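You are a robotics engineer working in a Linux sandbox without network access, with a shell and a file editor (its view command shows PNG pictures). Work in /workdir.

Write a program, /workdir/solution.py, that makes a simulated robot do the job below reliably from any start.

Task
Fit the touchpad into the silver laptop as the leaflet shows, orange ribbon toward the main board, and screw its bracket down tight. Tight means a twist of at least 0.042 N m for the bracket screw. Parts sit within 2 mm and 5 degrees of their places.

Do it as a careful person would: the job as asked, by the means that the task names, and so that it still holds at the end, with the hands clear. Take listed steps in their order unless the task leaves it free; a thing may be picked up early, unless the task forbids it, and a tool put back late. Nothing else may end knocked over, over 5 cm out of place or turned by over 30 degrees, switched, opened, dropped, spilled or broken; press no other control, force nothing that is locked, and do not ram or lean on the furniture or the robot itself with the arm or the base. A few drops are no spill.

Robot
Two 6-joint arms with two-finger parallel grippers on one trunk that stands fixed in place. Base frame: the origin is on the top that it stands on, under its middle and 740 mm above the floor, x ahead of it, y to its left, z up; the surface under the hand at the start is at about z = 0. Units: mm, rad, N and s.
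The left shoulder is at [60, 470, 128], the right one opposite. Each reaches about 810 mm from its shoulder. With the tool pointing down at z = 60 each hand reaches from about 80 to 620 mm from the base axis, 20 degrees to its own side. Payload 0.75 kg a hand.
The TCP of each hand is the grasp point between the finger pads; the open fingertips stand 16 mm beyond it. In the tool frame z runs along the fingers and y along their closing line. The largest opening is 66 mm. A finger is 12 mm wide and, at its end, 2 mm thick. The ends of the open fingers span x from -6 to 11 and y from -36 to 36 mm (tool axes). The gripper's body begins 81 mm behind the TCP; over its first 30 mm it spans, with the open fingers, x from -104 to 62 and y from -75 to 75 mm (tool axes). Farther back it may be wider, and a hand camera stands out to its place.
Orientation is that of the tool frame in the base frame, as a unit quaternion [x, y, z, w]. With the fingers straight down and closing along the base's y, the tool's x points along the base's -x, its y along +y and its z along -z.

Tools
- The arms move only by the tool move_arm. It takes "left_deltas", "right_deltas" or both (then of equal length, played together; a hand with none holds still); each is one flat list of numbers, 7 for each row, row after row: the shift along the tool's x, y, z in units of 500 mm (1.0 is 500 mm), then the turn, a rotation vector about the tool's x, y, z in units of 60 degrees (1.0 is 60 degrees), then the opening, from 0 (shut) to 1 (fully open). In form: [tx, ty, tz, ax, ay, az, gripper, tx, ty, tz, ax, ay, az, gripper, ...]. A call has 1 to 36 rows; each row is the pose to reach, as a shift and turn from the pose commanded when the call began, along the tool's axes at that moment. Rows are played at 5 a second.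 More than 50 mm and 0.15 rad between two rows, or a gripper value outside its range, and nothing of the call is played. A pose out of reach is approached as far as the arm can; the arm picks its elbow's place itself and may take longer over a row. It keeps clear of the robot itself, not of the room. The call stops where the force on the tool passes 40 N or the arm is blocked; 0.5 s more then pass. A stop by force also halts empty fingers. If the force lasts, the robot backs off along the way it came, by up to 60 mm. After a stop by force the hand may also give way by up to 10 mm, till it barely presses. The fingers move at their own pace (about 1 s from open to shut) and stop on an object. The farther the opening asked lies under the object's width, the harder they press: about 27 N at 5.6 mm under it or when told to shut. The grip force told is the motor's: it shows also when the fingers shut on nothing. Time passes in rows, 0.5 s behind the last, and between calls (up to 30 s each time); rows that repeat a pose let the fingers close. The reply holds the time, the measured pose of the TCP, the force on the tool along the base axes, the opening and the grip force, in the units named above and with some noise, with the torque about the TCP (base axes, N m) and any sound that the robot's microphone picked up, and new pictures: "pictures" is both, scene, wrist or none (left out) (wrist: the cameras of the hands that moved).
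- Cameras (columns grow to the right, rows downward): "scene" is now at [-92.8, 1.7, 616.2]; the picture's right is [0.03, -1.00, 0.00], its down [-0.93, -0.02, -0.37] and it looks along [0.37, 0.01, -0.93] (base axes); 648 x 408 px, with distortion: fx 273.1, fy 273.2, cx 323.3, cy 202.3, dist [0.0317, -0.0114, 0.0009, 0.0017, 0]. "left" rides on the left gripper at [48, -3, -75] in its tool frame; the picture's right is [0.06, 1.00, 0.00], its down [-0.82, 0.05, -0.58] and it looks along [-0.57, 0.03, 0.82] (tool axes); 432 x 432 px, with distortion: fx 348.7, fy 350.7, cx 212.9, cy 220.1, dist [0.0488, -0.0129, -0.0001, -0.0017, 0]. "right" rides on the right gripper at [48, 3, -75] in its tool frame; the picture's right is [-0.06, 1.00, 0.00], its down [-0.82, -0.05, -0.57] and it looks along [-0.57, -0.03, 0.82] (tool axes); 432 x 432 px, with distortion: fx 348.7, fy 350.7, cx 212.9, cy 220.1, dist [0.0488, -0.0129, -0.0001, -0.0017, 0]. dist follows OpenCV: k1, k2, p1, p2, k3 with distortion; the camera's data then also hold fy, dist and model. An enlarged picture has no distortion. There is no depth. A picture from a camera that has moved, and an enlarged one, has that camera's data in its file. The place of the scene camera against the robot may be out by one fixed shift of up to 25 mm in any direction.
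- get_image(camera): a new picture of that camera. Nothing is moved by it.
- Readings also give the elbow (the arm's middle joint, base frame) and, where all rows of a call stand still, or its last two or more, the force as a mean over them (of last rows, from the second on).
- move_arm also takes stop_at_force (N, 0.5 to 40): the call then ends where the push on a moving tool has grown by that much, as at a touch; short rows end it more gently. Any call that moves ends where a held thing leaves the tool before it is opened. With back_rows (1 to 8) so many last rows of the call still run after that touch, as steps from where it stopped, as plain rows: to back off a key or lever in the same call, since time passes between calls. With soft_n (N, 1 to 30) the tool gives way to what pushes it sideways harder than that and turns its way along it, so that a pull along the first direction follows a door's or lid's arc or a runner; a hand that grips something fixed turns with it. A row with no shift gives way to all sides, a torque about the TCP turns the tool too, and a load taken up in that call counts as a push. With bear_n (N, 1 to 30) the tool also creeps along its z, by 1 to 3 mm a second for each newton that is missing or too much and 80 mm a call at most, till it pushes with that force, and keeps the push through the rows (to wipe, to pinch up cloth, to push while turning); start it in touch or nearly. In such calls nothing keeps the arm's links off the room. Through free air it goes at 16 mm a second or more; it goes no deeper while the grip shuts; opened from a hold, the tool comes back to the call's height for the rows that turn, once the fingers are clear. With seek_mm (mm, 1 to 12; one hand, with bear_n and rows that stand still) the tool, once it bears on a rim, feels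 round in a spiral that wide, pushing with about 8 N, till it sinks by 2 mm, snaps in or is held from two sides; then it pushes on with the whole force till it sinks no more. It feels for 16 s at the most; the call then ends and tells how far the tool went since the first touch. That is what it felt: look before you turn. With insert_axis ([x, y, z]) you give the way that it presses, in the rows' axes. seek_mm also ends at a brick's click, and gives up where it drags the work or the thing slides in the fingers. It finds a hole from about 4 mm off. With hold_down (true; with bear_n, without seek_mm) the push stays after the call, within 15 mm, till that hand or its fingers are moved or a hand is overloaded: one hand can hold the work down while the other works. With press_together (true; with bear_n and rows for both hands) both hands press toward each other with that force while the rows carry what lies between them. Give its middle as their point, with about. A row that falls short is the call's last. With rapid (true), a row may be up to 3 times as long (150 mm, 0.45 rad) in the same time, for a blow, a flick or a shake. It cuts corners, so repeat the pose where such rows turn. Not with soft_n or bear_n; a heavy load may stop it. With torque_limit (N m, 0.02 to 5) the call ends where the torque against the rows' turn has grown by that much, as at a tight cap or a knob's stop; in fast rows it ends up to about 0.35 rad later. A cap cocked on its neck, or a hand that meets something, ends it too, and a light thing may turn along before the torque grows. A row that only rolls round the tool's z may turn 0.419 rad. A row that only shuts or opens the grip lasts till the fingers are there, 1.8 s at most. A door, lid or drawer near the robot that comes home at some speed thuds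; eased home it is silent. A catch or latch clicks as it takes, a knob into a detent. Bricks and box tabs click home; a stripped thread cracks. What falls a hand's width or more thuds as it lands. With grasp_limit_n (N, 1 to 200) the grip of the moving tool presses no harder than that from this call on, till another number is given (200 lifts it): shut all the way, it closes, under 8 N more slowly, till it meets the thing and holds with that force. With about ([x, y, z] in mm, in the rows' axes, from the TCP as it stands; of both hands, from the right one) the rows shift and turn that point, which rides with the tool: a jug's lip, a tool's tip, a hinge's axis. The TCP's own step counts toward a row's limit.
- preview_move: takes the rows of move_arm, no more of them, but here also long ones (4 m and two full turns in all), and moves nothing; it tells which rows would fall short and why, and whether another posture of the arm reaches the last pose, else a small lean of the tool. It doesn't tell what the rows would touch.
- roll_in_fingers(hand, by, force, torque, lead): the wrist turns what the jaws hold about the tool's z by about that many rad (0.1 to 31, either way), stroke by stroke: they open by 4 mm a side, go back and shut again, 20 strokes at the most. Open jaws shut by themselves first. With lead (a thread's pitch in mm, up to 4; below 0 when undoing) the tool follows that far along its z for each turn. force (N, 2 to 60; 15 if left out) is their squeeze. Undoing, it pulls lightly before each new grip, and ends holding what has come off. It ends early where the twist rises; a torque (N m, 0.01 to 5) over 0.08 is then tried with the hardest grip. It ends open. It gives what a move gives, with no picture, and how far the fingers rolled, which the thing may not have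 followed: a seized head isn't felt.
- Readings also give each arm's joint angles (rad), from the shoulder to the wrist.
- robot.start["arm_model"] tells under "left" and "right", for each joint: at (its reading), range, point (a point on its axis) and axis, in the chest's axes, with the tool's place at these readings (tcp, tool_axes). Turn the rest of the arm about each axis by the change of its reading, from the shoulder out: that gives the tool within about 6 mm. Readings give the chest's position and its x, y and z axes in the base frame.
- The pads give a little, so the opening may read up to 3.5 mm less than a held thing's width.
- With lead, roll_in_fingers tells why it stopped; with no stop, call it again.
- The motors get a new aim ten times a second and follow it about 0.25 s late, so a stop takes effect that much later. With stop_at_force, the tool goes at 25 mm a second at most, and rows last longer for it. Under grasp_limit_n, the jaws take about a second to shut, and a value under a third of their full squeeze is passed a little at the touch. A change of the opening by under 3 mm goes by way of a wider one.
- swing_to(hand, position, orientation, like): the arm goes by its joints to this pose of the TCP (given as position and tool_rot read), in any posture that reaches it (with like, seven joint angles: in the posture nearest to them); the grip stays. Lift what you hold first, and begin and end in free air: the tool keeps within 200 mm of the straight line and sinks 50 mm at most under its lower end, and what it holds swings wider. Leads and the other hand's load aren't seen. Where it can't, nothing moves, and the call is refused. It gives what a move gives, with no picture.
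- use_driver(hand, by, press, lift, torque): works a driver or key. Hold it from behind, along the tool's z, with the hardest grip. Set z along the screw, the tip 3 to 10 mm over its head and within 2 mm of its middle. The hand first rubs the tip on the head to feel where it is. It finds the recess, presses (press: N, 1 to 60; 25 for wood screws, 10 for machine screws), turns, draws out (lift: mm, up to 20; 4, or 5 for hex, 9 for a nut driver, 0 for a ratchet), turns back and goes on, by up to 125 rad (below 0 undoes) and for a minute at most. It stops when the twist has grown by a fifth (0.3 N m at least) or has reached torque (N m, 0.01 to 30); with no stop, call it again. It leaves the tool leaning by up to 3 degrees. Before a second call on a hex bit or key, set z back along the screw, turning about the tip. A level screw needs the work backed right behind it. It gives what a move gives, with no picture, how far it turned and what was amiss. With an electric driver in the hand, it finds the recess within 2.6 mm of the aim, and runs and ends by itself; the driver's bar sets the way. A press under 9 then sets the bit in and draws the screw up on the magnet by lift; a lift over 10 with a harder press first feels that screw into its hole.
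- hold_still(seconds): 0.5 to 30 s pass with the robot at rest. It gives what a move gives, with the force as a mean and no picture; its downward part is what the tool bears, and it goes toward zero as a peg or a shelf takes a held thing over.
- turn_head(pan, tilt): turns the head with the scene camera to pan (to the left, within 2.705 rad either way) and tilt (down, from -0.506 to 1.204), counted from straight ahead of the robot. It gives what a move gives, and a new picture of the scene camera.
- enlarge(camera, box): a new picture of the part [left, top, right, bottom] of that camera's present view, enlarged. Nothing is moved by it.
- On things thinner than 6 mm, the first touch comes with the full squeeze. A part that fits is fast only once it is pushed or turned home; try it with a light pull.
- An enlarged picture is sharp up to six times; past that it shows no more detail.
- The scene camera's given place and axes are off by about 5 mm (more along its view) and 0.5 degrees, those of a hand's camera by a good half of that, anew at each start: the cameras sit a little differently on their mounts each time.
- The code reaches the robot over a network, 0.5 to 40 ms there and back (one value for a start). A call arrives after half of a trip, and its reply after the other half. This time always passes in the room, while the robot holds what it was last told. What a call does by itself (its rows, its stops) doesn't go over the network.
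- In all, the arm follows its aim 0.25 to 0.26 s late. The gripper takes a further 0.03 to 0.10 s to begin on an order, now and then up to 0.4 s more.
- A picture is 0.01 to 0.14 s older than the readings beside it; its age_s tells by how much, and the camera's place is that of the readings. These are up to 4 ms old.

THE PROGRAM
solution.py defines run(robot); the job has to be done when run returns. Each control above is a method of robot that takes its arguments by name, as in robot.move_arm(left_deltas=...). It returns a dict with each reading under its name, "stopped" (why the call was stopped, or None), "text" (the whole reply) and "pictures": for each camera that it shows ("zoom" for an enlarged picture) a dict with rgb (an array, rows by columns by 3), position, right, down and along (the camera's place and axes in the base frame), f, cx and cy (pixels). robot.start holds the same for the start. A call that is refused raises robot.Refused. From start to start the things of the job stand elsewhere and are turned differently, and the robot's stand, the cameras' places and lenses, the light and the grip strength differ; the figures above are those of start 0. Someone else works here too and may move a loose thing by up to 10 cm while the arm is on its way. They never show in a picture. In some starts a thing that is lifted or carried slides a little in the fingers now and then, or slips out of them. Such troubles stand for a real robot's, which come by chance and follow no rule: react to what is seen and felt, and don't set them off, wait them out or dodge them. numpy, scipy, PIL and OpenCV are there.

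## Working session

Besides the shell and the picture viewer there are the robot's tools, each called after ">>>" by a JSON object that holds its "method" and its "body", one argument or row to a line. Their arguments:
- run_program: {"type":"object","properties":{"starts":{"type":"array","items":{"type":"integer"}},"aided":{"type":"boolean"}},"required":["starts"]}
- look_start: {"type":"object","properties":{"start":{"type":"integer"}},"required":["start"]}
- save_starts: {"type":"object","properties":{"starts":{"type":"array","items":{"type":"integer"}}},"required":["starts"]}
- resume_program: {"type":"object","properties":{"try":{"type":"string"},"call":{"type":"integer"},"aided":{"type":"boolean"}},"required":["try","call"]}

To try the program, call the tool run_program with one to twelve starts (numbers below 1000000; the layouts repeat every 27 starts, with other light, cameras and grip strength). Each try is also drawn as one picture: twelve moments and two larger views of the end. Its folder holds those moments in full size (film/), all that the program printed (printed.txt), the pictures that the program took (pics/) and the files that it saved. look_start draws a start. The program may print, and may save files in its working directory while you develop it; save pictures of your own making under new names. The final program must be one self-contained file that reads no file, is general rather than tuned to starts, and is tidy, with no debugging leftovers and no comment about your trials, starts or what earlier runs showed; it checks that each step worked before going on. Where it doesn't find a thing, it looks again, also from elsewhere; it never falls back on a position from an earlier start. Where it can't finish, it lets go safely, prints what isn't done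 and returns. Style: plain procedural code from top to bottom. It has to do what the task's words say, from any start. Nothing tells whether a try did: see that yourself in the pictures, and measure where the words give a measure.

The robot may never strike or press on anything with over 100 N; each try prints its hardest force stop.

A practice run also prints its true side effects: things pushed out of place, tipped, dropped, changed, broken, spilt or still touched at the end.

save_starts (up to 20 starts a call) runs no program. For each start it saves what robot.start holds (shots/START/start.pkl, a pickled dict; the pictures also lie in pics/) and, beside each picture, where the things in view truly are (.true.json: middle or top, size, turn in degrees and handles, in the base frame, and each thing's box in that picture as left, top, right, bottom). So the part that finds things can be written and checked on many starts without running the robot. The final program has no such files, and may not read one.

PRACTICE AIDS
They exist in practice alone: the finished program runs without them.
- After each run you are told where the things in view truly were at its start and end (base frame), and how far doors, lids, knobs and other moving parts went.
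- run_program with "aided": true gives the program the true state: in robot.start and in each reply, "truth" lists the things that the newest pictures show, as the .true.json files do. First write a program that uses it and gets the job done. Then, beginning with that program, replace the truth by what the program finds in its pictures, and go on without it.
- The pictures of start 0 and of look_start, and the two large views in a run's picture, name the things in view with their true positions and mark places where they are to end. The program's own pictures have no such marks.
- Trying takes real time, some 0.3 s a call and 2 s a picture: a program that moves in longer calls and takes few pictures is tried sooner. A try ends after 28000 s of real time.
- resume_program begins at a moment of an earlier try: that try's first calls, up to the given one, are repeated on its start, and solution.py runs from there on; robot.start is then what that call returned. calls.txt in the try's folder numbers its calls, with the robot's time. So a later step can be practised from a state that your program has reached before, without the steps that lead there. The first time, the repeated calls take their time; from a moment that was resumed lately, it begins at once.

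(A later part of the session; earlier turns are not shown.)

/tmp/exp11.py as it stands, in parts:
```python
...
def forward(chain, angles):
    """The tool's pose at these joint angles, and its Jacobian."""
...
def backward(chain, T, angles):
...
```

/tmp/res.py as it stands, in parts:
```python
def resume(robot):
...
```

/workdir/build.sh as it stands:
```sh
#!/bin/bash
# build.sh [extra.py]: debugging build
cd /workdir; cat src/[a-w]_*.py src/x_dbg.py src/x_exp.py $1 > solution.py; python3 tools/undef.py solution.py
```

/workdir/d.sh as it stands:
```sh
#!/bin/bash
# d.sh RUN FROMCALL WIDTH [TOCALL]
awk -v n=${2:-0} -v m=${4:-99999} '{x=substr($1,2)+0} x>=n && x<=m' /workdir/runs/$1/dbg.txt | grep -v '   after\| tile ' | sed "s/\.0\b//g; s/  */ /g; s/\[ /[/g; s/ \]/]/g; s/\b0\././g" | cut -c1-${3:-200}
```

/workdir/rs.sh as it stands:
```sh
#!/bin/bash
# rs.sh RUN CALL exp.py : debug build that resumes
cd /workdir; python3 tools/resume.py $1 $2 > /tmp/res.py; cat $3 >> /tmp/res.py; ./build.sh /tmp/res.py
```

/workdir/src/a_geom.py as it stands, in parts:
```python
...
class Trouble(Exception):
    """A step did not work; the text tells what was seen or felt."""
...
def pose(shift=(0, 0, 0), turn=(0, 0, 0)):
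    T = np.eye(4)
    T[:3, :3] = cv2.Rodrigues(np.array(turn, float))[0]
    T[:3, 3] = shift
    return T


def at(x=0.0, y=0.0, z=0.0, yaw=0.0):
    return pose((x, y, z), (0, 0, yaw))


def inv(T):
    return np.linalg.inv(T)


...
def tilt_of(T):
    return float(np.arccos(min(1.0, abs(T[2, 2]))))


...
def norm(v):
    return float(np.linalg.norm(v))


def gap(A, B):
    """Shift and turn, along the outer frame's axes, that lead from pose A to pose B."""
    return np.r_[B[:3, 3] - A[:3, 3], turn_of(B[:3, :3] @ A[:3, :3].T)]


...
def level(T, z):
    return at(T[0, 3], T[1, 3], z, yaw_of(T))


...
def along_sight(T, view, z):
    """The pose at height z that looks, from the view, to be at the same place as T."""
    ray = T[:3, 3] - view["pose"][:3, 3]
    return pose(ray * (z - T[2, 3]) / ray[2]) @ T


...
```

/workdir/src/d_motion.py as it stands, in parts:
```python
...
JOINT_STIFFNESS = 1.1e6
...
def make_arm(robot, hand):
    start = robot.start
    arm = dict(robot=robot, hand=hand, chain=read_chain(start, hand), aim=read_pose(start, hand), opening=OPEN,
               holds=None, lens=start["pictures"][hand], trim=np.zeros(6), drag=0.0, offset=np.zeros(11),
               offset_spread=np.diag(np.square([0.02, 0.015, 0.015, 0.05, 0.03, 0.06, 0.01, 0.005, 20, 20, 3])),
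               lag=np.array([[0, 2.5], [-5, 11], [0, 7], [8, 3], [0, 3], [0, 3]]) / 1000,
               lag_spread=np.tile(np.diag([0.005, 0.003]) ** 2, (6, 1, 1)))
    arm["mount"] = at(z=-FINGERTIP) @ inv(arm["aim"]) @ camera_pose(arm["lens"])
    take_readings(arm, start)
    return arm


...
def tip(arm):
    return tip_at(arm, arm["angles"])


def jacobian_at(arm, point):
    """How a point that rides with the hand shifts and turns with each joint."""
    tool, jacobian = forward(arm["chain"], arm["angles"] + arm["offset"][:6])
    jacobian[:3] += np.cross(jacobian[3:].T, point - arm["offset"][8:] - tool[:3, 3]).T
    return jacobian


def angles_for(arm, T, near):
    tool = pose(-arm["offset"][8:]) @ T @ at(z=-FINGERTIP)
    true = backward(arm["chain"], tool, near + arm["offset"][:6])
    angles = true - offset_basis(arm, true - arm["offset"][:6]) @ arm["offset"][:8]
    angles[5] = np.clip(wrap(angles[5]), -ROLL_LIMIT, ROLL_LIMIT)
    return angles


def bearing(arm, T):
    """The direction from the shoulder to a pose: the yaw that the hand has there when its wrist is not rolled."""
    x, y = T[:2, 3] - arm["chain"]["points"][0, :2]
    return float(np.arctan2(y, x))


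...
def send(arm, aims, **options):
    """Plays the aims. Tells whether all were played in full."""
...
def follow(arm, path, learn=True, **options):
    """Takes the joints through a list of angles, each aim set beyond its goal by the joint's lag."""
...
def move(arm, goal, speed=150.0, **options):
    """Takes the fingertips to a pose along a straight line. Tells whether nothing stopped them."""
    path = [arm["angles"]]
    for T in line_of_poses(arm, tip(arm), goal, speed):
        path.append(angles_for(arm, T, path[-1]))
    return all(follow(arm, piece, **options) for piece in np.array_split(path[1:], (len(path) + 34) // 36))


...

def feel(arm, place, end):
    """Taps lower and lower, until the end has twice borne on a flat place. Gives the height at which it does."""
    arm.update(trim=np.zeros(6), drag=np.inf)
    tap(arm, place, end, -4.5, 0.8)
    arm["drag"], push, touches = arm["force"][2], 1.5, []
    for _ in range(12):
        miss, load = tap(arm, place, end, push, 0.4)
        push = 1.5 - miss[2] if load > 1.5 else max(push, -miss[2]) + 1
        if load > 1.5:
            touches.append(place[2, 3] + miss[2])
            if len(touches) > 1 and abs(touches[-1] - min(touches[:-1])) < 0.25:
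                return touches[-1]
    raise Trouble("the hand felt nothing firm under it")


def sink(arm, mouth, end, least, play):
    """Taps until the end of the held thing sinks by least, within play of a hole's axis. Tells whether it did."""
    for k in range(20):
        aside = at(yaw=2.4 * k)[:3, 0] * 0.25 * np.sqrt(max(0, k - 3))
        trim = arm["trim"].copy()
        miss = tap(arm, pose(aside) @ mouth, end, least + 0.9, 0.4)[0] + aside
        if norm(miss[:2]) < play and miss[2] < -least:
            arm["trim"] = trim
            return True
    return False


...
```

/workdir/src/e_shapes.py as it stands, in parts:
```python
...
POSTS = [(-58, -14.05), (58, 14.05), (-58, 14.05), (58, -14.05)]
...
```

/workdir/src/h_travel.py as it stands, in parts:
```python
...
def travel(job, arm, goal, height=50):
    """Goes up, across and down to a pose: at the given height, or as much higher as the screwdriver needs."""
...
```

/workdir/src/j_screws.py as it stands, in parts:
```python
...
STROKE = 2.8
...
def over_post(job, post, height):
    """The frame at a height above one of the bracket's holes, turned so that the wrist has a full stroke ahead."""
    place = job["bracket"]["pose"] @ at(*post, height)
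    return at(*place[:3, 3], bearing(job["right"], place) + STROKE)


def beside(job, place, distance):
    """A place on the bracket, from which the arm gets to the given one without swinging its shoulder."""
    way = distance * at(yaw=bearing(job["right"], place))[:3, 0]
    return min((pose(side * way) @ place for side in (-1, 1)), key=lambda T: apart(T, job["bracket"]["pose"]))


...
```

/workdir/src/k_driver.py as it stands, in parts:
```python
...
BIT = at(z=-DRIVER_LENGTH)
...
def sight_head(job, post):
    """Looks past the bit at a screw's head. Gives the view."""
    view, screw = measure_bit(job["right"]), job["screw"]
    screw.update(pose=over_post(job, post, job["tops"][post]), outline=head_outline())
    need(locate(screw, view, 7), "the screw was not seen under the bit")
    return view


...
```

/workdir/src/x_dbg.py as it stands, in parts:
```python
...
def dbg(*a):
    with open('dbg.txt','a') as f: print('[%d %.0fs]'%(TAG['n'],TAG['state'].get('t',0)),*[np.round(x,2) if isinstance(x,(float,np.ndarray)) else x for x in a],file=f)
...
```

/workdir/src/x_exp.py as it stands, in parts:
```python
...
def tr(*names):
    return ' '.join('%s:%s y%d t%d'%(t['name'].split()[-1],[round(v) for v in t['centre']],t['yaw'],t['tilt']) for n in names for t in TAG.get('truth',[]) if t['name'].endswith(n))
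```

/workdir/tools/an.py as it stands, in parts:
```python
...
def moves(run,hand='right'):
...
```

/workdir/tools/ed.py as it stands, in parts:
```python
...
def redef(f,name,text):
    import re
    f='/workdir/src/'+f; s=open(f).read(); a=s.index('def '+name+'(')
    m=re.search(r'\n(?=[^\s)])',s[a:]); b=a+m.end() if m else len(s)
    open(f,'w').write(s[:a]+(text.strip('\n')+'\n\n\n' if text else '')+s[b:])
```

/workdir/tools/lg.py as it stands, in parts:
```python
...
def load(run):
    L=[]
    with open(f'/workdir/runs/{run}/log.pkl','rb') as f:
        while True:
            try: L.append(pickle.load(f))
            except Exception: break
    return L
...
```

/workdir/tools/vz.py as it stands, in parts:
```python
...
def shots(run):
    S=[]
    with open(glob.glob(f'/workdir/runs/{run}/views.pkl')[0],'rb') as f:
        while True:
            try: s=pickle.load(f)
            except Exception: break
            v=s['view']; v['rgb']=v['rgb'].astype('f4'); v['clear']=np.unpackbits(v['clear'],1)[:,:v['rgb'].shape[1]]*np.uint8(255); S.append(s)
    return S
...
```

>>> {"method": "resume_program", "body": {
  "try": "035_start0",
  "call": 337
}}

```text
start 0: the program ran to its end; ended at 588 s after 28 calls; force stops 0; side effects: tp driver is still touched; picture: runs/038_start0/film.png
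truly, at the start (base frame, mm): green touchpad middle [277.0, 342.0, 14.0], turned -103.0 degrees; touchpad bracket middle [190.0, 367.0, 16.0], turned -108.0 degrees; leaflet middle [497.0, 49.0, 133.0], turned -97.0 degrees; small screwdriver middle [325.0, -286.0, 76.0], turned -85.0 degrees; silver laptop middle [208.0, 30.0, 10.0], turned -90.0 degrees; screwdriver stand middle [324.0, -285.0, 23.0], turned -85.0 degrees; parts board middle [234.0, 354.0, 6.0], turned -106.0 degrees; duct tape middle [530.0, -390.0, 24.0], turned -90.0 degrees; screw rack middle [14.0, -237.0, 7.0], turned -77.0 degrees; mug middle [520.0, 430.0, 48.0], turned 60.0 degrees
truly, at the end (base frame, mm): green touchpad middle [139.0, 28.0, 11.0], turned -90.0 degrees; touchpad bracket middle [139.0, 28.0, 18.0], turned -90.0 degrees; bracket screw middle [125.0, 86.0, 17.0], turned 101.0 degrees; bracket screw middle [153.0, 86.0, 17.0], turned 96.0 degrees; small screwdriver middle [150.0, 64.0, 111.0], turned -149.0 degrees; silver laptop middle [208.0, 29.0, 10.0], turned -90.0 degrees; parts board middle [234.0, 354.0, 6.0], turned -106.0 degrees; leaflet middle [497.0, 49.0, 133.0], turned -97.0 degrees; mug middle [520.0, 430.0, 48.0], turned 60.0 degrees; screw rack middle [16.0, -236.0, 7.0], turned -77.0 degrees
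```

```bash
cd /workdir; ./d.sh 038_start0 315 260
```

```text
[338 509s] rolling [1410.16 833.83 559.84 -29.76 1812.06] [1.54 -1.05 -12.87] [2.1 10. .8]
[339 512s] rolling [1408.83 825.44 579.33 -29.61 1799.8] [2.16 -1.58 -13.97] [2.7 13.3 .4]
[340 515s] rolling [1409.28 836.74 562.1 -27.22 1809.5] [1.28 -1.06 -15.13] [2.3 16.4 .8]
[341 518s] rolling [1408.82 831.14 563.81 -27.72 1809.76] [1.66 -1.13 -12.57] [3.3 19.7 3.3]
[342 521s] rolling [1408.57 831.34 564.77 -28.09 1809.35] [1.88 -1.3 -12.95] [3.4 19.1 3.4]
[343 524s] rolling [1408.49 832.01 544.48 -27.83 1826.06] [1.8 -1.4 -7.4] [.2 3.2 -.9]
[344 527s] rolling [1408.68 825.83 579.28 -25.83 1801.53] [1.07 -1.94 -14.16] [2.5 16.1 1.8]
[345 531s] dither [1408.82 825.4 575.88 -31.29 1806.36] [2.46 -2.75 -12.85] [-1.1 -5.1 -5.4]
[346 535s] dither [1408.78 831.08 569.21 -29.59 1808.35] [2.08 -2.12 -14.04] [2.2 14.7 1.4]
[347 539s] dither [1408.54 833.09 565.36 -27.78 1810.37] [1.71 -1.89 -14.04] [1.6 13.6 .4]
[348 542s] dither [1408.74 827.11 577.58 -27.43 1802.39] [1.5 -1.96 -14.35] [.5 5.2 -1.4]
[349 546s] dither [1408.88 826.71 576.18 -25.5 1801.55] [.97 -1.23 -13.78] [1.2 9.9 -.2]
[350 550s] dither [1409.06 826.13 580.97 -29.78 1795.88] [2.21 -.88 -14.87] [3.8 20.3 3.8]
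[351 554s] dither [1409.14 830.84 569.04 -29.44 1810.17] [1.76 -2.55 -13.83] [3.5 17. 2.5]
[352 556s] fast [1408.87 835.48 560.58 -27.71 1813.97] [1.49 -1.96 -13.93] [2.8 21. 3.4]
[353 557s] fast [1408.92 832.01 569.88 -29.32 1807.18] [1.94 -1.99 -14.75] [3.5 22. 3.3]
[354 559s] fast [1409.09 838.38 559.12 -29.26 1811.81] [1.94 -1.28 -15.12] [4. 21.8 3.1]
[355 561s] fast [1409.03 834.2 560.93 -29.28 1814.01] [1.85 -2.01 -13.33] [2.3 18.6 2.8]
[356 563s] fast [1409.07 833.65 563.69 -29.27 1811.77] [1.84 -1.97 -13.84] [2.7 20.8 3.]
[357 565s] fast [1409.07 832.29 571.05 -29.83 1806.44] [2. -2.1 -15.24] [3.3 21.7 2.3]
[358 567s] fast [1409.25 832.96 566.69 -29.78 1809.57] [1.9 -2. -14.33] [3.5 21.2 3.1]
[359 570s] same [1409.01 835.04 565.07 -29.84 1809.28] [2.09 -1.72 -15.01] [3.1 22.7 3.3]
[360 573s] same [1409.1 839.85 551.97 -29.84 1817.04] [2.1 -1.24 -13.84] [4. 20.1 3.8]
[361 576s] same [1409.22 833.95 563.81 -29.75 1811.7] [1.9 -2.01 -14.03] [2.3 13.2 1.2]
[362 579s] same [1408.89 840.06 552.93 -29.86 1816.76] [2.19 -1.43 -14.22] [3. 21.6 2.7]
[363 582s] same [1408.98 835.97 559.97 -29.83 1812.96] [2.11 -1.65 -14.03] [3.4 20.9 4.4]
[364 585s] same [1409.33 830.57 570.53 -29.71 1807.68] [1.81 -2.15 -14.14] [2.6 21.4 3.2]
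[365 588s] same [1409.31 830.33 570.65 -29.72 1807.98] [1.81 -2.25 -14.04] [3. 22.2 3.8]
```

```bash
cd /workdir; python3 - <<'E'
from tools.ed import *
redef('d_motion.py','tap','''
def tap(arm, place, end, push, gain=0.4):
    """Lifts an end (a pose in the hand) and sets it down on a place, aiming push below it. Gives the miss.

    Shoulder and elbow both slide the same way each time, which leaves them with the same lag; a trim of the wrist
    takes up a share (gain) of the miss."""
    jacobian = jacobian_at(arm, (tip(arm) @ end)[:3, 3])
    rise = np.r_[0, 1, 1, np.linalg.solve(jacobian[:2, 3:5], -jacobian[:2, 1:3].sum(1)), 0]
    rise /= jacobian[2] @ rise
    height = gap(place, tip(arm) @ end)[2]
    goal = angles_for(arm, place @ inv(end), arm["angles"]) + arm["trim"]
    path = [arm["angles"] + max(0, z - height) * rise for z in (4, 9)]
    follow(arm, path + [goal + z * rise for z in (14, 15, *np.linspace(11, -push, 5))], learn=False)
    miss = gap(place, tip(arm) @ end)[:3]
    arm["trim"][3:5] -= gain * np.linalg.solve(jacobian[:2, 3:5], np.clip(miss[:2], -4, 4))
    if push < -3:
        arm["trim"] -= gain * (miss[2] + push) * rise
    dbg('tap', push, miss, arm['force'][2], tilt_of(tip(arm)) * 57.3)  # DBG
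    return miss
''')
redef('d_motion.py','feel','''
def feel(arm, place, end):
    """Taps lower and lower, until a flat place has twice held the end back. Gives the height at which it does."""
    arm["trim"] = np.zeros(6)
    for gain in (0.8, 0.5, 0.5, 0.5):
        if abs(tap(arm, place, end, -4, gain)[2] - 4) < 1.5 - gain:
            break
    push, touches = 1.0, [np.inf]
    for _ in range(12):
        height = tap(arm, place, end, push)[2]
        if height + push > 0.7:
            if min(abs(height - touch) for touch in touches) < 0.25:
                return place[2, 3] + height
            touches.append(height)
        push = 1.6 - height
    raise Trouble("the hand felt nothing firm under it")
''')
sub('d_motion.py','least + 0.9, 0.4)[0] + aside','least + 1.0) + aside',' drag=0.0,','')
E
cat > exp/bear.py <<'E'
def run(robot):
    job=resume(robot); arm=job['right']; driver,screw,tops=job['driver'],job['screw'],job['tops']
    for post in (POSTS[2],POSTS[1]):
        tops[post]=6.1
        goal = over_post(job, post, tops[post] + 10) @ inv(driver["held"] @ BIT)
        travel(job, arm, goal, goal[2, 3])
        floor=None
        for k in range(9):
            view = sight_head(job, post)
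            end = driver["held"] @ BIT
            floor = floor or feel(arm, beside(job, level(screw["pose"], job["bracket"]["z"]), 9), end)
            head = along_sight(screw["pose"], view, floor + tops[post])
            for _ in range(4):
                miss=tap(arm,head,end,2.2)
                if norm(miss[:2])<0.8 or miss[2]<-.8: break
            J=jacobian_at(arm,head[:3,3])[2]
            roll(arm, STROKE, 0.41, 0.6+7*J@J/JOINT_STIFFNESS, torque_limit=0.04)
            reached=arm['reply']['stopped']
            dbg('STROKE',tops[post], gap(head, tip(arm) @ end)[:3], arm['force'], tr('screw'))
            send(arm,[at(z=z)@arm['aim'] for z in (6,12)])
            move(arm,at(z=10)@head@inv(end),60)
            roll(arm,-STROKE)
            tops[post]=max(3.8,tops[post]-.4)
            if reached: break
E
python3 - <<'E'
from tools.ed import *
redef('d_motion.py','roll','''
def roll(arm, angle, step=0.41, push=0.0, **options):
    """Rolls the wrist to an angle, by step in each row; over the first quarter turn it aims push farther down."""
    turn = np.clip(angle - arm["angles"][5], -34 * step, 34 * step)
    yaws = np.linspace(0, turn, int(abs(turn) / step) + 2)[1:]
    send(arm, [arm["aim"] @ at(z=push * min(1, abs(yaw) / 1.5), yaw=yaw) for yaw in yaws], **options)
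''')
E
./rs.sh 035_start0 337 exp/bear.py
```

```text
(no output)
```

>>> {"method": "resume_program", "body": {
  "try": "035_start0",
  "call": 337,
  "aided": true
}}

```text
start 0: the program crashed; ended at 825 s after 111 calls; force stops 0; side effects: tp driver is still touched; picture: runs/039_start0/film.png
truly, at the start (base frame, mm): green touchpad middle [277.0, 342.0, 14.0], turned -103.0 degrees; touchpad bracket middle [190.0, 367.0, 16.0], turned -108.0 degrees; leaflet middle [497.0, 49.0, 133.0], turned -97.0 degrees; small screwdriver middle [325.0, -286.0, 76.0], turned -85.0 degrees; silver laptop middle [208.0, 30.0, 10.0], turned -90.0 degrees; screwdriver stand middle [324.0, -285.0, 23.0], turned -85.0 degrees; parts board middle [234.0, 354.0, 6.0], turned -106.0 degrees; duct tape middle [530.0, -390.0, 24.0], turned -90.0 degrees; screw rack middle [14.0, -237.0, 7.0], turned -77.0 degrees; mug middle [520.0, 430.0, 48.0], turned 60.0 degrees
truly, at the end (base frame, mm): green touchpad middle [139.0, 28.0, 11.0], turned -90.0 degrees; touchpad bracket middle [139.0, 29.0, 18.0], turned -90.0 degrees; bracket screw middle [153.0, -30.0, 16.0], turned 178.0 degrees; bracket screw middle [125.0, -30.0, 17.0], turned 83.0 degrees; small screwdriver middle [154.0, -29.0, 101.0], turned -155.0 degrees; silver laptop middle [208.0, 29.0, 10.0], turned -90.0 degrees; screw rack middle [16.0, -236.0, 7.0], turned -77.0 degrees; parts board middle [234.0, 354.0, 6.0], turned -106.0 degrees; screwdriver stand middle [324.0, -286.0, 23.0], turned -85.0 degrees; mug middle [520.0, 430.0, 48.0], turned 60.0 degrees; leaflet middle [497.0, 49.0, 133.0], turned -97.0 degrees
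Traceback (most recent call last):
  File "solution.py", line 1372, in run
    view = sight_head(job, post)
  File "solution.py", line 1181, in sight_head
    need(locate(screw, view, 7), "the screw was not seen under the bit")
    ~~~~^^^^^^^^^^^^^^^^^^^^^^^^^^^^^^^^^^^^^^^^^^^^^^^^^^^^^^^^^^^^^^^^
  File "solution.py", line 12, in need
    raise Trouble(trouble)
<run_path>.Trouble: the screw was not seen under the bit
```

```bash
cd /workdir; ./d.sh 039_start0 315 260 | grep -v 'locate screwdriver' | sed 's/screw:\[125[^t]*t0//g'
```

```text
[341 509s] bit [-1.11 -.25 83.6] .66
[341 509s] locate screw .61 1 [-1.97 -4.12 . -. -. .] @ [143.48 91.88 20.7]
[342 511s] tap -4 [1.46 -2.62 2.88] 3.2 .28
[343 513s] tap -4 [-.3 -.34 5.65] 3.3 .51
[344 516s] tap -4 [-.35 -1.39 5.72] 1.3 .28
[345 518s] tap -4 [-.36 .65 5.64] .1 .47
[346 520s] tap 1 [-.68 .56 .42] 1 .39
[347 523s] tap 1.18 [.17 .8 .61] 2.6 .28
[348 525s] tap 2.2 [.26 2.48 -.76] 5.2 .29
[349 527s] tap 2.2 [-.11 .14 -1.78] 7.4 .56
[350 533s] STROKE 6.1 [2.13 .46 -4.26] [-2.5 -11.7 -.4]  screw:[153, -30, 17] y105 t0 screw:[153, 86, 17] y158 t0 
[356 551s] bit [-.31 -1.58 82.93] 1.57
[356 551s] locate screw .52 1 [-1.95 -5.44 . . . -.] @ [143.51 90.56 20.3]
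[357 554s] tap 2.2 [.14 2.08 2.96] 1.4 .68
[358 556s] tap 2.2 [-.83 .15 1.58] -.4 1.09
[359 558s] tap 2.2 [-.62 .95 -1.93] 8.2 1.08
[360 562s] STROKE 5.7 [-1.88 .23 -3.6] [3.3 14.2 8.1]  screw:[153, -30, 17] y105 t0 screw:[153, 86, 16] y-109 t0 
[366 580s] bit [.4 .22 82.9] 1.57
[366 580s] locate screw .55 1 [-2.1 -5.49 . -. -. .] @ [143.36 90.51 19.9]
[367 583s] tap 2.2 [-1.65 -.68 -.89] -3.1 1.46
[368 586s] STROKE 5.3 [-.25 .84 -3.57] [1.7 11. 9.5]  screw:[153, -30, 17] y105 t0 screw:[153, 86, 16] y-19 t0 
[374 605s] bit [1.8 .61 82.7] 2.49
[374 605s] locate screw .44 1 [-2.23 -4.6 . -. -. -.] @ [143.23 91.41 19.5]
[375 607s] tap 2.2 [-.06 -4.83 -5.83] -.2 2.36
[376 613s] STROKE 4.9 [-2.34 -3.47 -5.9] [-.9 -4.4 5.9]  screw:[153, -30, 17] y105 t0 screw:[153, 86, 16] y-16 t0 
[382 631s] bit [2. -.53 82.32] 2.63
[382 631s] locate screw .61 1 [-2.22 -4.32 .01 . . .] @ [143.23 91.69 19.11]
[383 634s] tap 2.2 [2.08 .92 -.69] 7.8 1.86
[384 636s] tap 2.2 [.13 -.35 -1.2] 3.7 2.25
[385 640s] STROKE 4.5 [-1.06 .2 -1.21] [-1.3 -10.8 -1.4]  screw:[153, -30, 17] y105 t0 screw:[153, 86, 16] y147 t0 
[391 659s] bit [-1.12 -.38 82.09] .65
[391 659s] locate screw .79 1 [-2.47 -4.13 .01 . -. .] @ [142.99 91.88 18.71]
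[392 661s] tap 2.2 [.96 3.07 6.36] 2.9 .48
[393 664s] tap 2.2 [.54 .73 -1.24] .3 .17
[394 667s] STROKE 4.1 [1.48 1.56 2.16] [.1 -5.6 -.2]  screw:[153, -30, 17] y105 t0 screw:[153, 86, 16] y93 t0 
[400 686s] bit [-1.28 -.17 82.01] .48
[400 686s] locate screw .57 1 [-2.28 -4.5 . . -. .] @ [143.18 91.5 18.4]
[401 688s] tap 2.2 [-.78 -.46 .15] -1.3 .35
[402 690s] tap 2.2 [.04 .47 4.36] 2 .2
[403 696s] STROKE 3.8 [1.33 -.95 -2.84] [-2. -12.3 -4.3]  screw:[153, -30, 17] y105 t0 screw:[153, 86, 15] y-108 t0 
[409 714s] bit [.19 -.95 81.78] 1.56
[409 714s] locate screw .55 1 [-1.89 -4.22 . . -. .] @ [143.57 91.79 18.4]
[410 716s] tap 2.2 [1.35 1.58 -.51] 10.7 1.16
[411 719s] tap 2.2 [-.02 1.05 -1.66] 9.3 1.31
[412 723s] STROKE 3.8 [-.33 -.35 -2.15] [-1.1 -9.6 2.5]  screw:[153, -30, 17] y105 t0 screw:[153, 86, 15] y-60 t0 
[418 741s] bit [.54 -.68 81.15] 1.67
[418 741s] locate screw .82 1 [-2.33 -3.83 .01 . -. .] @ [143.13 92.18 18.41]
[419 744s] tap 2.2 [.05 -1.43 2.34] -2.1 1.67
[420 746s] tap 2.2 [-.19 -.36 3.59] .9 1.64
[421 750s] STROKE 3.8 [-.33 .05 -2.81] [.9 3.7 3.9]  screw:[153, -30, 17] y105 t0 screw:[153, 86, 14] y-15 t0 
[429 771s] bit [-.21 -.29 81.05] 1.11
[429 771s] locate screw .48 1 [-1.39 -2.28 . -. -. .] @ [144.42 -22.27 20.7]
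[430 773s] tap -4 [1.97 -1.82 3.8] 4.1 .87
[431 775s] tap 1 [.1 -.48 .42] 7.1 1.01
[432 778s] tap 1.18 [-.19 1.19 .32] 9.6 .95
[433 780s] tap 2.2 [-.2 -.24 -.03] 7.4 1.25
[434 784s] STROKE 6.1 [1.85 1.07 -1.] [-.5 . 8.7] screw:[153, -30, 16] y140 t0 
[440 802s] bit [-1.68 -1.21 80.58] .79
[440 802s] locate screw .71 .98 [-1.07 -2. . -. -. .] @ [144.74 -21.99 20.3]
[441 804s] tap 2.2 [-.04 .07 -1.19] 9.9 .43
[442 807s] STROKE 5.7 [.45 -.51 -2.1] [.3 -1.2 9.2] screw:[153, -30, 16] y178 t0 
[448 825s] bit [.15 -1.2 79.93] 1.58
[448 825s] locate screw .47 .48 [8.54 3.39 -. -. . .] @ [154.35 -16.61 19.9]
```

```bash
cd /workdir; cat > exp/noise.py <<'E'
def run(robot):
    job=resume(robot); arm=job['right']
    A=at(x=-10,y=-10,z=-6)@arm['aim']
    u=at(yaw=bearing(arm,A))[:3,0]
    Z=(10,20,20,15,10,5,0)
    def test(name,rows,n=9):
        R=[]
        for k in range(n):
            send(arm,rows)
            R.append(np.r_[arm['angles'][1:5]*1000,arm['angles'][[1,2,4]].sum()*1000,gap(A@at(z=100),forward(arm['chain'],arm['angles'])[0]@at(z=100))[:3],arm['force'][1:]])
        R=np.array(R[1:]); dbg(name,R.mean(0),'sd',R.std(0))
    test('plain',[at(z=z)@A for z in Z])
    test('tinyrot',[at(z=z)@A@at(yaw=z*0.0001) for z in Z])
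    test('rot',[at(z=z)@A@at(yaw=z*0.003) for z in Z])
    test('slant',[pose(-u*z*0.8)@at(z=z)@A for z in Z])
    test('slant+v',[pose(-u*max(0,z-2)*0.8)@at(z=z)@A for z in (10,20,20,15,10,5,2,0)])
    test('out',[pose(u*z*0.12)@at(z=z)@A for z in Z])
    test('tiny last',[at(z=z)@A for z in (10,20,20,15,10,5,0.05,0)])
    test('big',[at(z=z)@A for z in (20,20,10,0)])
E
./rs.sh 035_start0 337 exp/noise.py
```

```text
(no output)
```

>>> {"method": "resume_program", "body": {
  "try": "035_start0",
  "call": 337
}}

```text
start 0: the program ran to its end; ended at 644 s after 72 calls; force stops 0; side effects: tp driver is still touched; picture: runs/040_start0/film.png
truly, at the start (base frame, mm): green touchpad middle [277.0, 342.0, 14.0], turned -103.0 degrees; touchpad bracket middle [190.0, 367.0, 16.0], turned -108.0 degrees; leaflet middle [497.0, 49.0, 133.0], turned -97.0 degrees; small screwdriver middle [325.0, -286.0, 76.0], turned -85.0 degrees; silver laptop middle [208.0, 30.0, 10.0], turned -90.0 degrees; screwdriver stand middle [324.0, -285.0, 23.0], turned -85.0 degrees; parts board middle [234.0, 354.0, 6.0], turned -106.0 degrees; duct tape middle [530.0, -390.0, 24.0], turned -90.0 degrees; screw rack middle [14.0, -237.0, 7.0], turned -77.0 degrees; mug middle [520.0, 430.0, 48.0], turned 60.0 degrees
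truly, at the end (base frame, mm): green touchpad middle [139.0, 28.0, 11.0], turned -90.0 degrees; touchpad bracket middle [139.0, 28.0, 18.0], turned -90.0 degrees; bracket screw middle [125.0, 86.0, 17.0], turned 101.0 degrees; bracket screw middle [153.0, 86.0, 17.0], turned 96.0 degrees; small screwdriver middle [140.0, 63.0, 108.0], turned -149.0 degrees; silver laptop middle [208.0, 29.0, 10.0], turned -90.0 degrees; parts board middle [234.0, 354.0, 6.0], turned -106.0 degrees; mug middle [520.0, 430.0, 48.0], turned 60.0 degrees; screw rack middle [16.0, -236.0, 7.0], turned -77.0 degrees; leaflet middle [497.0, 49.0, 133.0], turned -97.0 degrees
```

```bash
cd /workdir; ./d.sh 040_start0 315 260
```

```text
[346 524s] plain [789.35 661.83 -29.91 1752.78 3203.96 2.21 -1.69 -12.45 19.35 2.95] sd [1.89 5.11 .29 2.78 2.68 .12 .54 1.66 1.23 .4]
[355 541s] tinyrot [786.74 661.35 -30.27 1752.28 3200.38 2.24 -1.17 -10.93 17.52 2.82] sd [.51 5.88 .14 3.21 2.78 .14 .66 1.65 1.93 .31]
[364 558s] rot [793.11 649.48 -27.99 1760.76 3203.36 1.61 -1.1 -10.88 18.36 3.09] sd [1.73 6.41 1.47 4.27 1.49 .42 .44 1.38 1.52 .3]
[373 576s] slant [761.2 674.79 -29.08 1750.37 3186.36 1.88 -1.81 -1.12 -15.91 -4.77] sd [3.37 5.66 .84 1.55 1.47 .15 .88 .24 .46 .75]
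[382 595s] slant+v [763. 668.4 -27.74 1756.75 3188.15 1.69 -2.2 -.19 -11.09 -2.24] sd [2.16 3.52 .24 1.31 2.38 .15 .62 .76 2.78 1.01]
[391 612s] out [797.32 652.19 -27.64 1759.09 3208.6 1.7 -1.73 -13.92 20.6 2.92] sd [3.76 6.8 .12 3.45 .73 .05 .54 .62 .22 .15]
[400 632s] tiny last [789.89 655.03 -27.82 1757.77 3202.69 1.84 -1.4 -10.77 17.95 3.01] sd [1.3 7.82 .17 3.9 3.19 .16 .82 1.79 1.47 .31]
[409 644s] big [796.72 649.61 -27.62 1759.6 3205.93 1.8 -1.16 -12.87 19.64 2.85] sd [3.75 7.19 .17 3.7 3.24 .17 .65 1.87 2.08 .61]
```

```bash
cd /workdir; python3 - <<'E'
from tools.an import *
np.set_printoptions(precision=1)
for run in ('034_start0','034_start12','033_start12'):
    M=moves(run)
    for name,sel in (('rack',lambda m: m['T'][1,3]<-150 and m['T'][2,3]<60),('near',lambda m:-60<m['T'][1,3]<0 and m['T'][2,3]<140)):
        S=[m for m in M if sel(m)]
        if len(S)<10: continue
        out=[]
        for j in range(6):
            lag=np.array([m['lag'][j] for m in S])*1000; tau=np.array([m['tau'][j] for m in S])
            c=np.corrcoef(lag,tau)[0,1]
            out.append('k%d=%.0f(r%.2f) lag %s tau %s'%(j+1,tau.std()/lag.std(),c,np.percentile(lag,[5,95]),np.percentile(tau,[5,95])/1000))
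        print(run,name,len(S)); print('   '+'\n   '.join(out[:5]))
    L=load(run); print((L[-1]['arms']['right']['lag']*1000).T)
E
```

```text
034_start0 rack 85
   k1=55(r0.35) lag [-3.2  6.3] tau [-0.2  0.3]
   k2=118(r0.64) lag [-16.    7.4] tau [-1.1  2.7]
   k3=200(r0.82) lag [-12.1   8.6] tau [-1.7  2.3]
   k4=41(r0.11) lag [14.8 21.9] tau [-0.1  0.2]
   k5=140(r0.31) lag [-7.6  8.1] tau [-1.   1.2]
034_start0 near 63
   k1=124(r-0.05) lag [-1.6  3.8] tau [-0.5  0.4]
   k2=169(r0.84) lag [-20.8  14.4] tau [-2.3  3.9]
   k3=249(r0.74) lag [-10.1  11.6] tau [-2.6  3.3]
   k4=23(r0.10) lag [-3.7 10.4] tau [-0.2  0.2]
   k5=147(r0.19) lag [-9.2  5.2] tau [-1.4  1.1]
[[  1.6   1.  -16.1  -0.8   6.6   0.3]
 [  2.2   4.8   1.    1.1   1.    1.5]]
034_start12 rack 80
   k1=31(r-0.28) lag [ 0.7 16.8] tau [-0.2  0.3]
   k2=103(r0.48) lag [-10.3  12.2] tau [-0.7  2. ]
   k3=209(r0.84) lag [-7.3 10.2] tau [-1.7  2. ]
   k4=57(r0.15) lag [3.8 9.7] tau [-0.1  0.2]
   k5=145(r0.37) lag [-11.5   4.5] tau [-0.9  1. ]
034_start12 near 11
   k1=96(r0.32) lag [-1.7  3.7] tau [-0.1  0.5]
   k2=168(r0.67) lag [-23.6   6.6] tau [-1.7  3.5]
   k3=198(r0.75) lag [-12.3  11.1] tau [-2.7  2.5]
   k4=50(r0.43) lag [ 3.7 10.2] tau [-0.1  0.2]
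   k5=129(r-0.44) lag [-11.7   5.3] tau [-1.6  0.7]
[[  2.2 -11.4   2.9   4.3  -1.6   4.7]
 [  1.3   9.4   4.3   1.    1.    2.6]]
033_start12 rack 17
   k1=79(r-0.14) lag [-1.5  1.5] tau [-0.2  0.2]
   k2=209(r0.29) lag [ 2.2 10.7] tau [-0.6  1.5]
   k3=256(r0.89) lag [-4.9 11.4] tau [-2.4  1.7]
   k4=49(r0.23) lag [ 5.7 10.5] tau [-0.1  0.1]
   k5=94(r0.17) lag [-10.9   0.1] tau [-0.9  0.2]
[[-0.9  0.8  1.4  8.8 -2.7 -5.1]
 [ 2.3  7.6  5.5  1.9  1.   1.5]]
```

```bash
cd /workdir; cat > exp/noise.py <<'E'
def run(robot):
    job=resume(robot); arm=job['right']
    A0=arm['aim']
    for A,s in ((at(x=-5,y=-12,z=-6)@A0,0.12),(at(x=0,y=-100,z=-24)@A0,0)):
        u=at(yaw=bearing(arm,A))[:3,0]
        if s==0: send(arm,[at(y=y,z=5)@A0 for y in (-12,-12,-30,-60,-100)])
        send(arm,[pose(u*z*s)@at(z=z)@A for z in (10,20,20,15,10,5,0)])
        def show(w):
            T,J=forward(arm['chain'],arm['angles']); w6=np.r_[arm['force'],np.array(arm['reply']['right_moment'])*1000]
            dbg(w,T[:3,3],(backward(arm['chain'],arm['aim'],arm['angles'])-arm['angles'])[[1,2,4]]*1000,arm['force'],(-J.T@w6)[[1,2,4]]/1000)
        for z in range(0,30,2):
            send(arm,[at(z=-z)@A]*3); show(z)
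            if arm['force'][2]>12: break
        for k in range(2):
            send(arm,[arm['aim']@at(yaw=y) for y in (.05,0)*6]); show('dither')
E
./rs.sh 035_start0 337 exp/noise.py
```

```text
(no output)
```

>>> {"method": "resume_program", "body": {
  "try": "035_start0",
  "call": 337
}}

```text
start 0: the program ran to its end; ended at 556 s after 36 calls; force stops 0; side effects: tp driver is still touched; picture: runs/041_start0/film.png
truly, at the start (base frame, mm): green touchpad middle [277.0, 342.0, 14.0], turned -103.0 degrees; touchpad bracket middle [190.0, 367.0, 16.0], turned -108.0 degrees; leaflet middle [497.0, 49.0, 133.0], turned -97.0 degrees; small screwdriver middle [325.0, -286.0, 76.0], turned -85.0 degrees; silver laptop middle [208.0, 30.0, 10.0], turned -90.0 degrees; screwdriver stand middle [324.0, -285.0, 23.0], turned -85.0 degrees; parts board middle [234.0, 354.0, 6.0], turned -106.0 degrees; duct tape middle [530.0, -390.0, 24.0], turned -90.0 degrees; screw rack middle [14.0, -237.0, 7.0], turned -77.0 degrees; mug middle [520.0, 430.0, 48.0], turned 60.0 degrees
truly, at the end (base frame, mm): green touchpad middle [139.0, 28.0, 11.0], turned -90.0 degrees; touchpad bracket middle [139.0, 28.0, 18.0], turned -90.0 degrees; bracket screw middle [153.0, -30.0, 17.0], turned 105.0 degrees; bracket screw middle [125.0, -30.0, 17.0], turned 83.0 degrees; small screwdriver middle [149.0, -23.0, 83.0], turned -150.0 degrees; silver laptop middle [208.0, 29.0, 10.0], turned -90.0 degrees; screw rack middle [16.0, -236.0, 7.0], turned -77.0 degrees; parts board middle [234.0, 354.0, 6.0], turned -106.0 degrees; screwdriver stand middle [324.0, -286.0, 23.0], turned -85.0 degrees; mug middle [520.0, 430.0, 48.0],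 turned 60.0 degrees; leaflet middle [497.0, 49.0, 133.0], turned -97.0 degrees
```

```bash
cd /workdir; ./d.sh 041_start0 315 260
```

```text
[339 509s] 0 [149.5 61.6 132.69] [-31.59 12.08 -5.83] [3.8 20.4 2.6] [1.14 4.02 3.94]
[340 510s] 2 [149.59 61.86 130.11] [-32.57 11.95 -4.23] [3.4 20.8 4.1] [1.93 4.5 3.91]
[341 512s] 4 [149.31 61.22 127.9] [-31. 8.23 -4.26] [4.5 20.1 2.8] [1.31 4.14 3.87]
[342 513s] 6 [149.4 61.7 128.1] [-31.56 16.74 -8.96] [2.7 18.3 2.3] [1. 3.61 3.42]
[343 514s] 8 [149.6 61.61 124.59] [-32.34 13.05 -5.89] [2.9 20. 2.8] [1.34 4.12 3.76]
[344 515s] 10 [149.1 60.86 121.92] [-29.16 4.89 -2.6] [3.4 19.8 1.5] [.69 3.8 3.75]
[345 516s] 12 [149.11 61.28 121.61] [-29.7 11.64 -6.41] [2.8 18.5 3.2] [1.64 4.09 3.49]
[346 517s] 14 [148.92 61.3 118.99] [-29.92 9.95 -4.73] [2.9 15.6 .2] [.06 2.76 2.97]
[347 518s] 16 [149.02 61.79 118.7] [-30.19 16.26 -7.86] [2.5 17. 1.6] [.8 3.38 3.18]
[348 520s] 18 [149.11 62.39 117.59] [-30.41 19.77 -7.93] [2.3 15.9 2.3] [1.14 3.36 2.91]
[349 521s] 20 [149.3 61.49 113.92] [-30.79 14.68 -7.33] [2.8 17.5 1.7] [.94 3.59 3.28]
[350 522s] 22 [148.92 61.63 113.19] [-29.62 16.84 -8.97] [3.3 17.1 2.2] [1.23 3.71 3.23]
[351 523s] 24 [149.11 61.89 111.58] [-29.63 18.19 -8.7] [2.6 16. 2.3] [1.28 3.53 2.98]
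[352 524s] 26 [149.21 62.19 110.71] [-29.52 21.84 -10.54] [3.2 15.9 2.] [1.16 3.49 3.01]
[353 525s] 28 [149.21 62.38 108.59] [-29.09 20.68 -8.48] [3. 15.3 1.8] [1.06 3.33 2.87]
[354 528s] dither [148.21 61.9 107.71] [-24.83 10.02 -1.61] [2. 6.1 -.8] [-.21 1.11 1.37]
[355 531s] dither [148.41 61.06 109.11] [-23.1 11.4 -7.12] [.5 3.7 -.9] [-.5 .38 .67]
[358 536s] 0 [151.67 -25.71 125.01] [-11.43 7.04 -2.23] [1. 5.7 .6] [.08 1.46 .94]
[359 537s] 2 [151.6 -25.62 124.01] [-9.86 8.02 -3.13] [1.4 6.6 2.5] [.89 2.2 1.06]
[360 538s] 4 [151.71 -25.51 123.01] [-8.47 9.32 -4.17] [.5 4.8 2.8] [1.06 1.82 .7]
[361 539s] 6 [151.71 -25.71 121.31] [-6.92 7.91 -3.36] [.2 4.6 2.2] [.78 1.57 .64]
[362 540s] 8 [151.8 -25.7 120.11] [-5.75 8.87 -4.5] [.3 4.7 2.4] [.9 1.69 .69]
[363 541s] 10 [151.71 -25.33 118.9] [-4.13 9.1 -3.22] [.2 3.6 2.3] [.84 1.36 .46]
[364 542s] 12 [151.81 -25.2 118.1] [-2.87 11.24 -5.41] [.8 3.3 2.3] [.84 1.32 .42]
[365 544s] 14 [152.01 -24.97 117.18] [-.92 11.96 -5.24] [.5 3.4 3.] [1.16 1.54 .43]
[366 545s] 16 [152.09 -24.92 116.1] [.2 13.35 -6.94] [.2 2.2 3.3] [1.34 1.35 .24]
[367 546s] 18 [151.99 -25.51 113.1] [-.06 10.31 -5.9] [.6 2.3 3.8] [1.54 1.5 .23]
[368 547s] 20 [152.28 -25.02 111.81] [.94 11.27 -4.67] [.9 1.7 3.3] [1.31 1.22 .12]
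[369 548s] 22 [152.29 -24.89 110.41] [1.09 13.11 -6.69] [-.5 1. 6.8] [2.85 1.92 -.12]
[370 549s] 24 [152.29 -24.8 110.41] [2.75 17.38 -12.38] [-.2 1.8 9.2] [3.83 2.71 -.1]
[371 550s] 26 [153.2 -23.48 110.3] [4.82 20.77 -9.95] [1.5 4.3 12.9] [5.62 4.58 .5]
[372 553s] dither [153.4 -22.97 110.28] [5.82 19.17 -5.16] [2. 5.6 11.6] [5.14 4.68 .87]
[373 556s] dither [153.32 -22.88 110.19] [5.54 19.26 -4.95] [1. 3.3 10.6] [4.94 4.02 .68]
```

```bash
cd /workdir; cat tools/vz.py | head -40; python3 - <<'E'
from tools.vz import *
S=shots('039_start0'); S=[s for s in S if s['name']=='screw']
ims=[]
for s in S[-6:]:
    v=s['view']; im=v['rgb'][10:130,150:270,::-1].astype('u1'); ims.append(cv2.resize(im,None,fx=3.5,fy=3.5,interpolation=cv2.INTER_CUBIC))
cv2.imwrite('/tmp/a.png',np.vstack([np.hstack(ims[:3]),np.hstack(ims[3:])]))
print(S[-1]['view']['f'])
E
```

```text
from tools.lg import *
def dbg(*a): pass
def shot(*a,**k): pass
DEG=np.array([1,1,1,57.3,57.3,57.3]); TAG={}
for f in sorted(glob.glob('/workdir/src/[a-w]_*.py')): exec(compile(open(f).read(),f,'exec'))
def campose(p):
    T=np.eye(4); U,_,V=np.linalg.svd(np.c_[p['right'],p['down'],p['along']]); T[:3,:3]=U@V; T[:3,3]=p['position']; return T
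def draw(view,items,k=2,raw=None):
    im=np.clip(view['rgb'][:,:,::-1] if raw is None else raw[:,:,::-1],0,255).astype('u1').copy()
    e=cv2.morphologyEx(view['clear'],cv2.MORPH_GRADIENT,np.ones((2,2),'u1'))>0; im[e]=(255,128,0)
    im=cv2.resize(im,None,fx=k,fy=k,interpolation=cv2.INTER_CUBIC)
    for o,T in items:
        _,px,n,d,s=lay_out(view,o,T)
        for p,ok,dd in zip(px,s,d):
            if abs(p).max()<5000: cv2.circle(im,tuple(int(v) for v in (((p+.5)*k-.5)*8).round()),8,((0,0,255) if dd<1 else (0,255,255)) if ok else (255,0,255),-1,cv2.LINE_AA,3)
    return im
from scipy.optimize import least_squares
def bundle(views,Ts,build,par,free,rounds=3,span=3,slack=[30]*3+[.2]*3,priors=None,reach=0.5,minshare=.5):
    par=dict(par)
    for r in range(rounds):
        H=np.zeros((len(free),)*2); g=np.zeros(len(free)); allr=[]
        for i,v in enumerate(views):
            vs=v if isinstance(v,list) else [v]
            pr=None if priors is None else priors[i]
            Ts[i],sh,_=fit([(v,build(par,v)) for v in vs],Ts[i],slack,reach,pr)
            if sh<minshare: continue
            A=[np.zeros((6,len(free)))];B=[np.diag(2/np.array(slack))];R=[np.zeros(6) if pr is None else 2*gap(np.eye(4),inv(Ts[i])@pr)/slack]
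            for v in vs:
                o=build(par,v); os_=[build({**par,k:par[k]+1e-4},v) for k in free]
                pts,px,n,d,s=lay_out(v,o,Ts[i])
                sc=v['f']/np.median(project(v,apply(Ts[i],pts))[1])
                off=find_edges(v,px,n,o[:,9:12],max(span,span*sc/6)); ok=s&np.isfinite(off)&(d<2.5)
                sg=np.hypot(max(.35,.04*sc)*span/3,d)[ok]; res=off[ok]/sg; w=1/np.sqrt(1+(res/2)**2)/sg
                def dv(P,T): return ((project(v,apply(T,P))[0]-px)*n).sum(1)[ok]
                A.append(np.array([dv(pts+(q[:,:3]-o[:,:3] if len(q)==len(o) else 0),Ts[i])/1e-4 for q in os_]).T*w[:,None])
                B.append(np.array([dv(pts,Ts[i]@pose(e[:3],e[3:]))/1e-5 for e in np.eye(6)*1e-5]).T*w[:,None]); R.append(off[ok]*w); allr.append(off[ok])
            A,B,R=np.vstack(A),np.vstack(B),np.concatenate(R)
            Q=np.linalg.qr(B)[0]; A-=Q@(Q.T@A); H+=A.T@A; g+=A.T@R
        H+=np.eye(len(free)); dlt=np.linalg.solve(H,g)
        for k,x in zip(free,dlt): par[k]+=x
417.7
```

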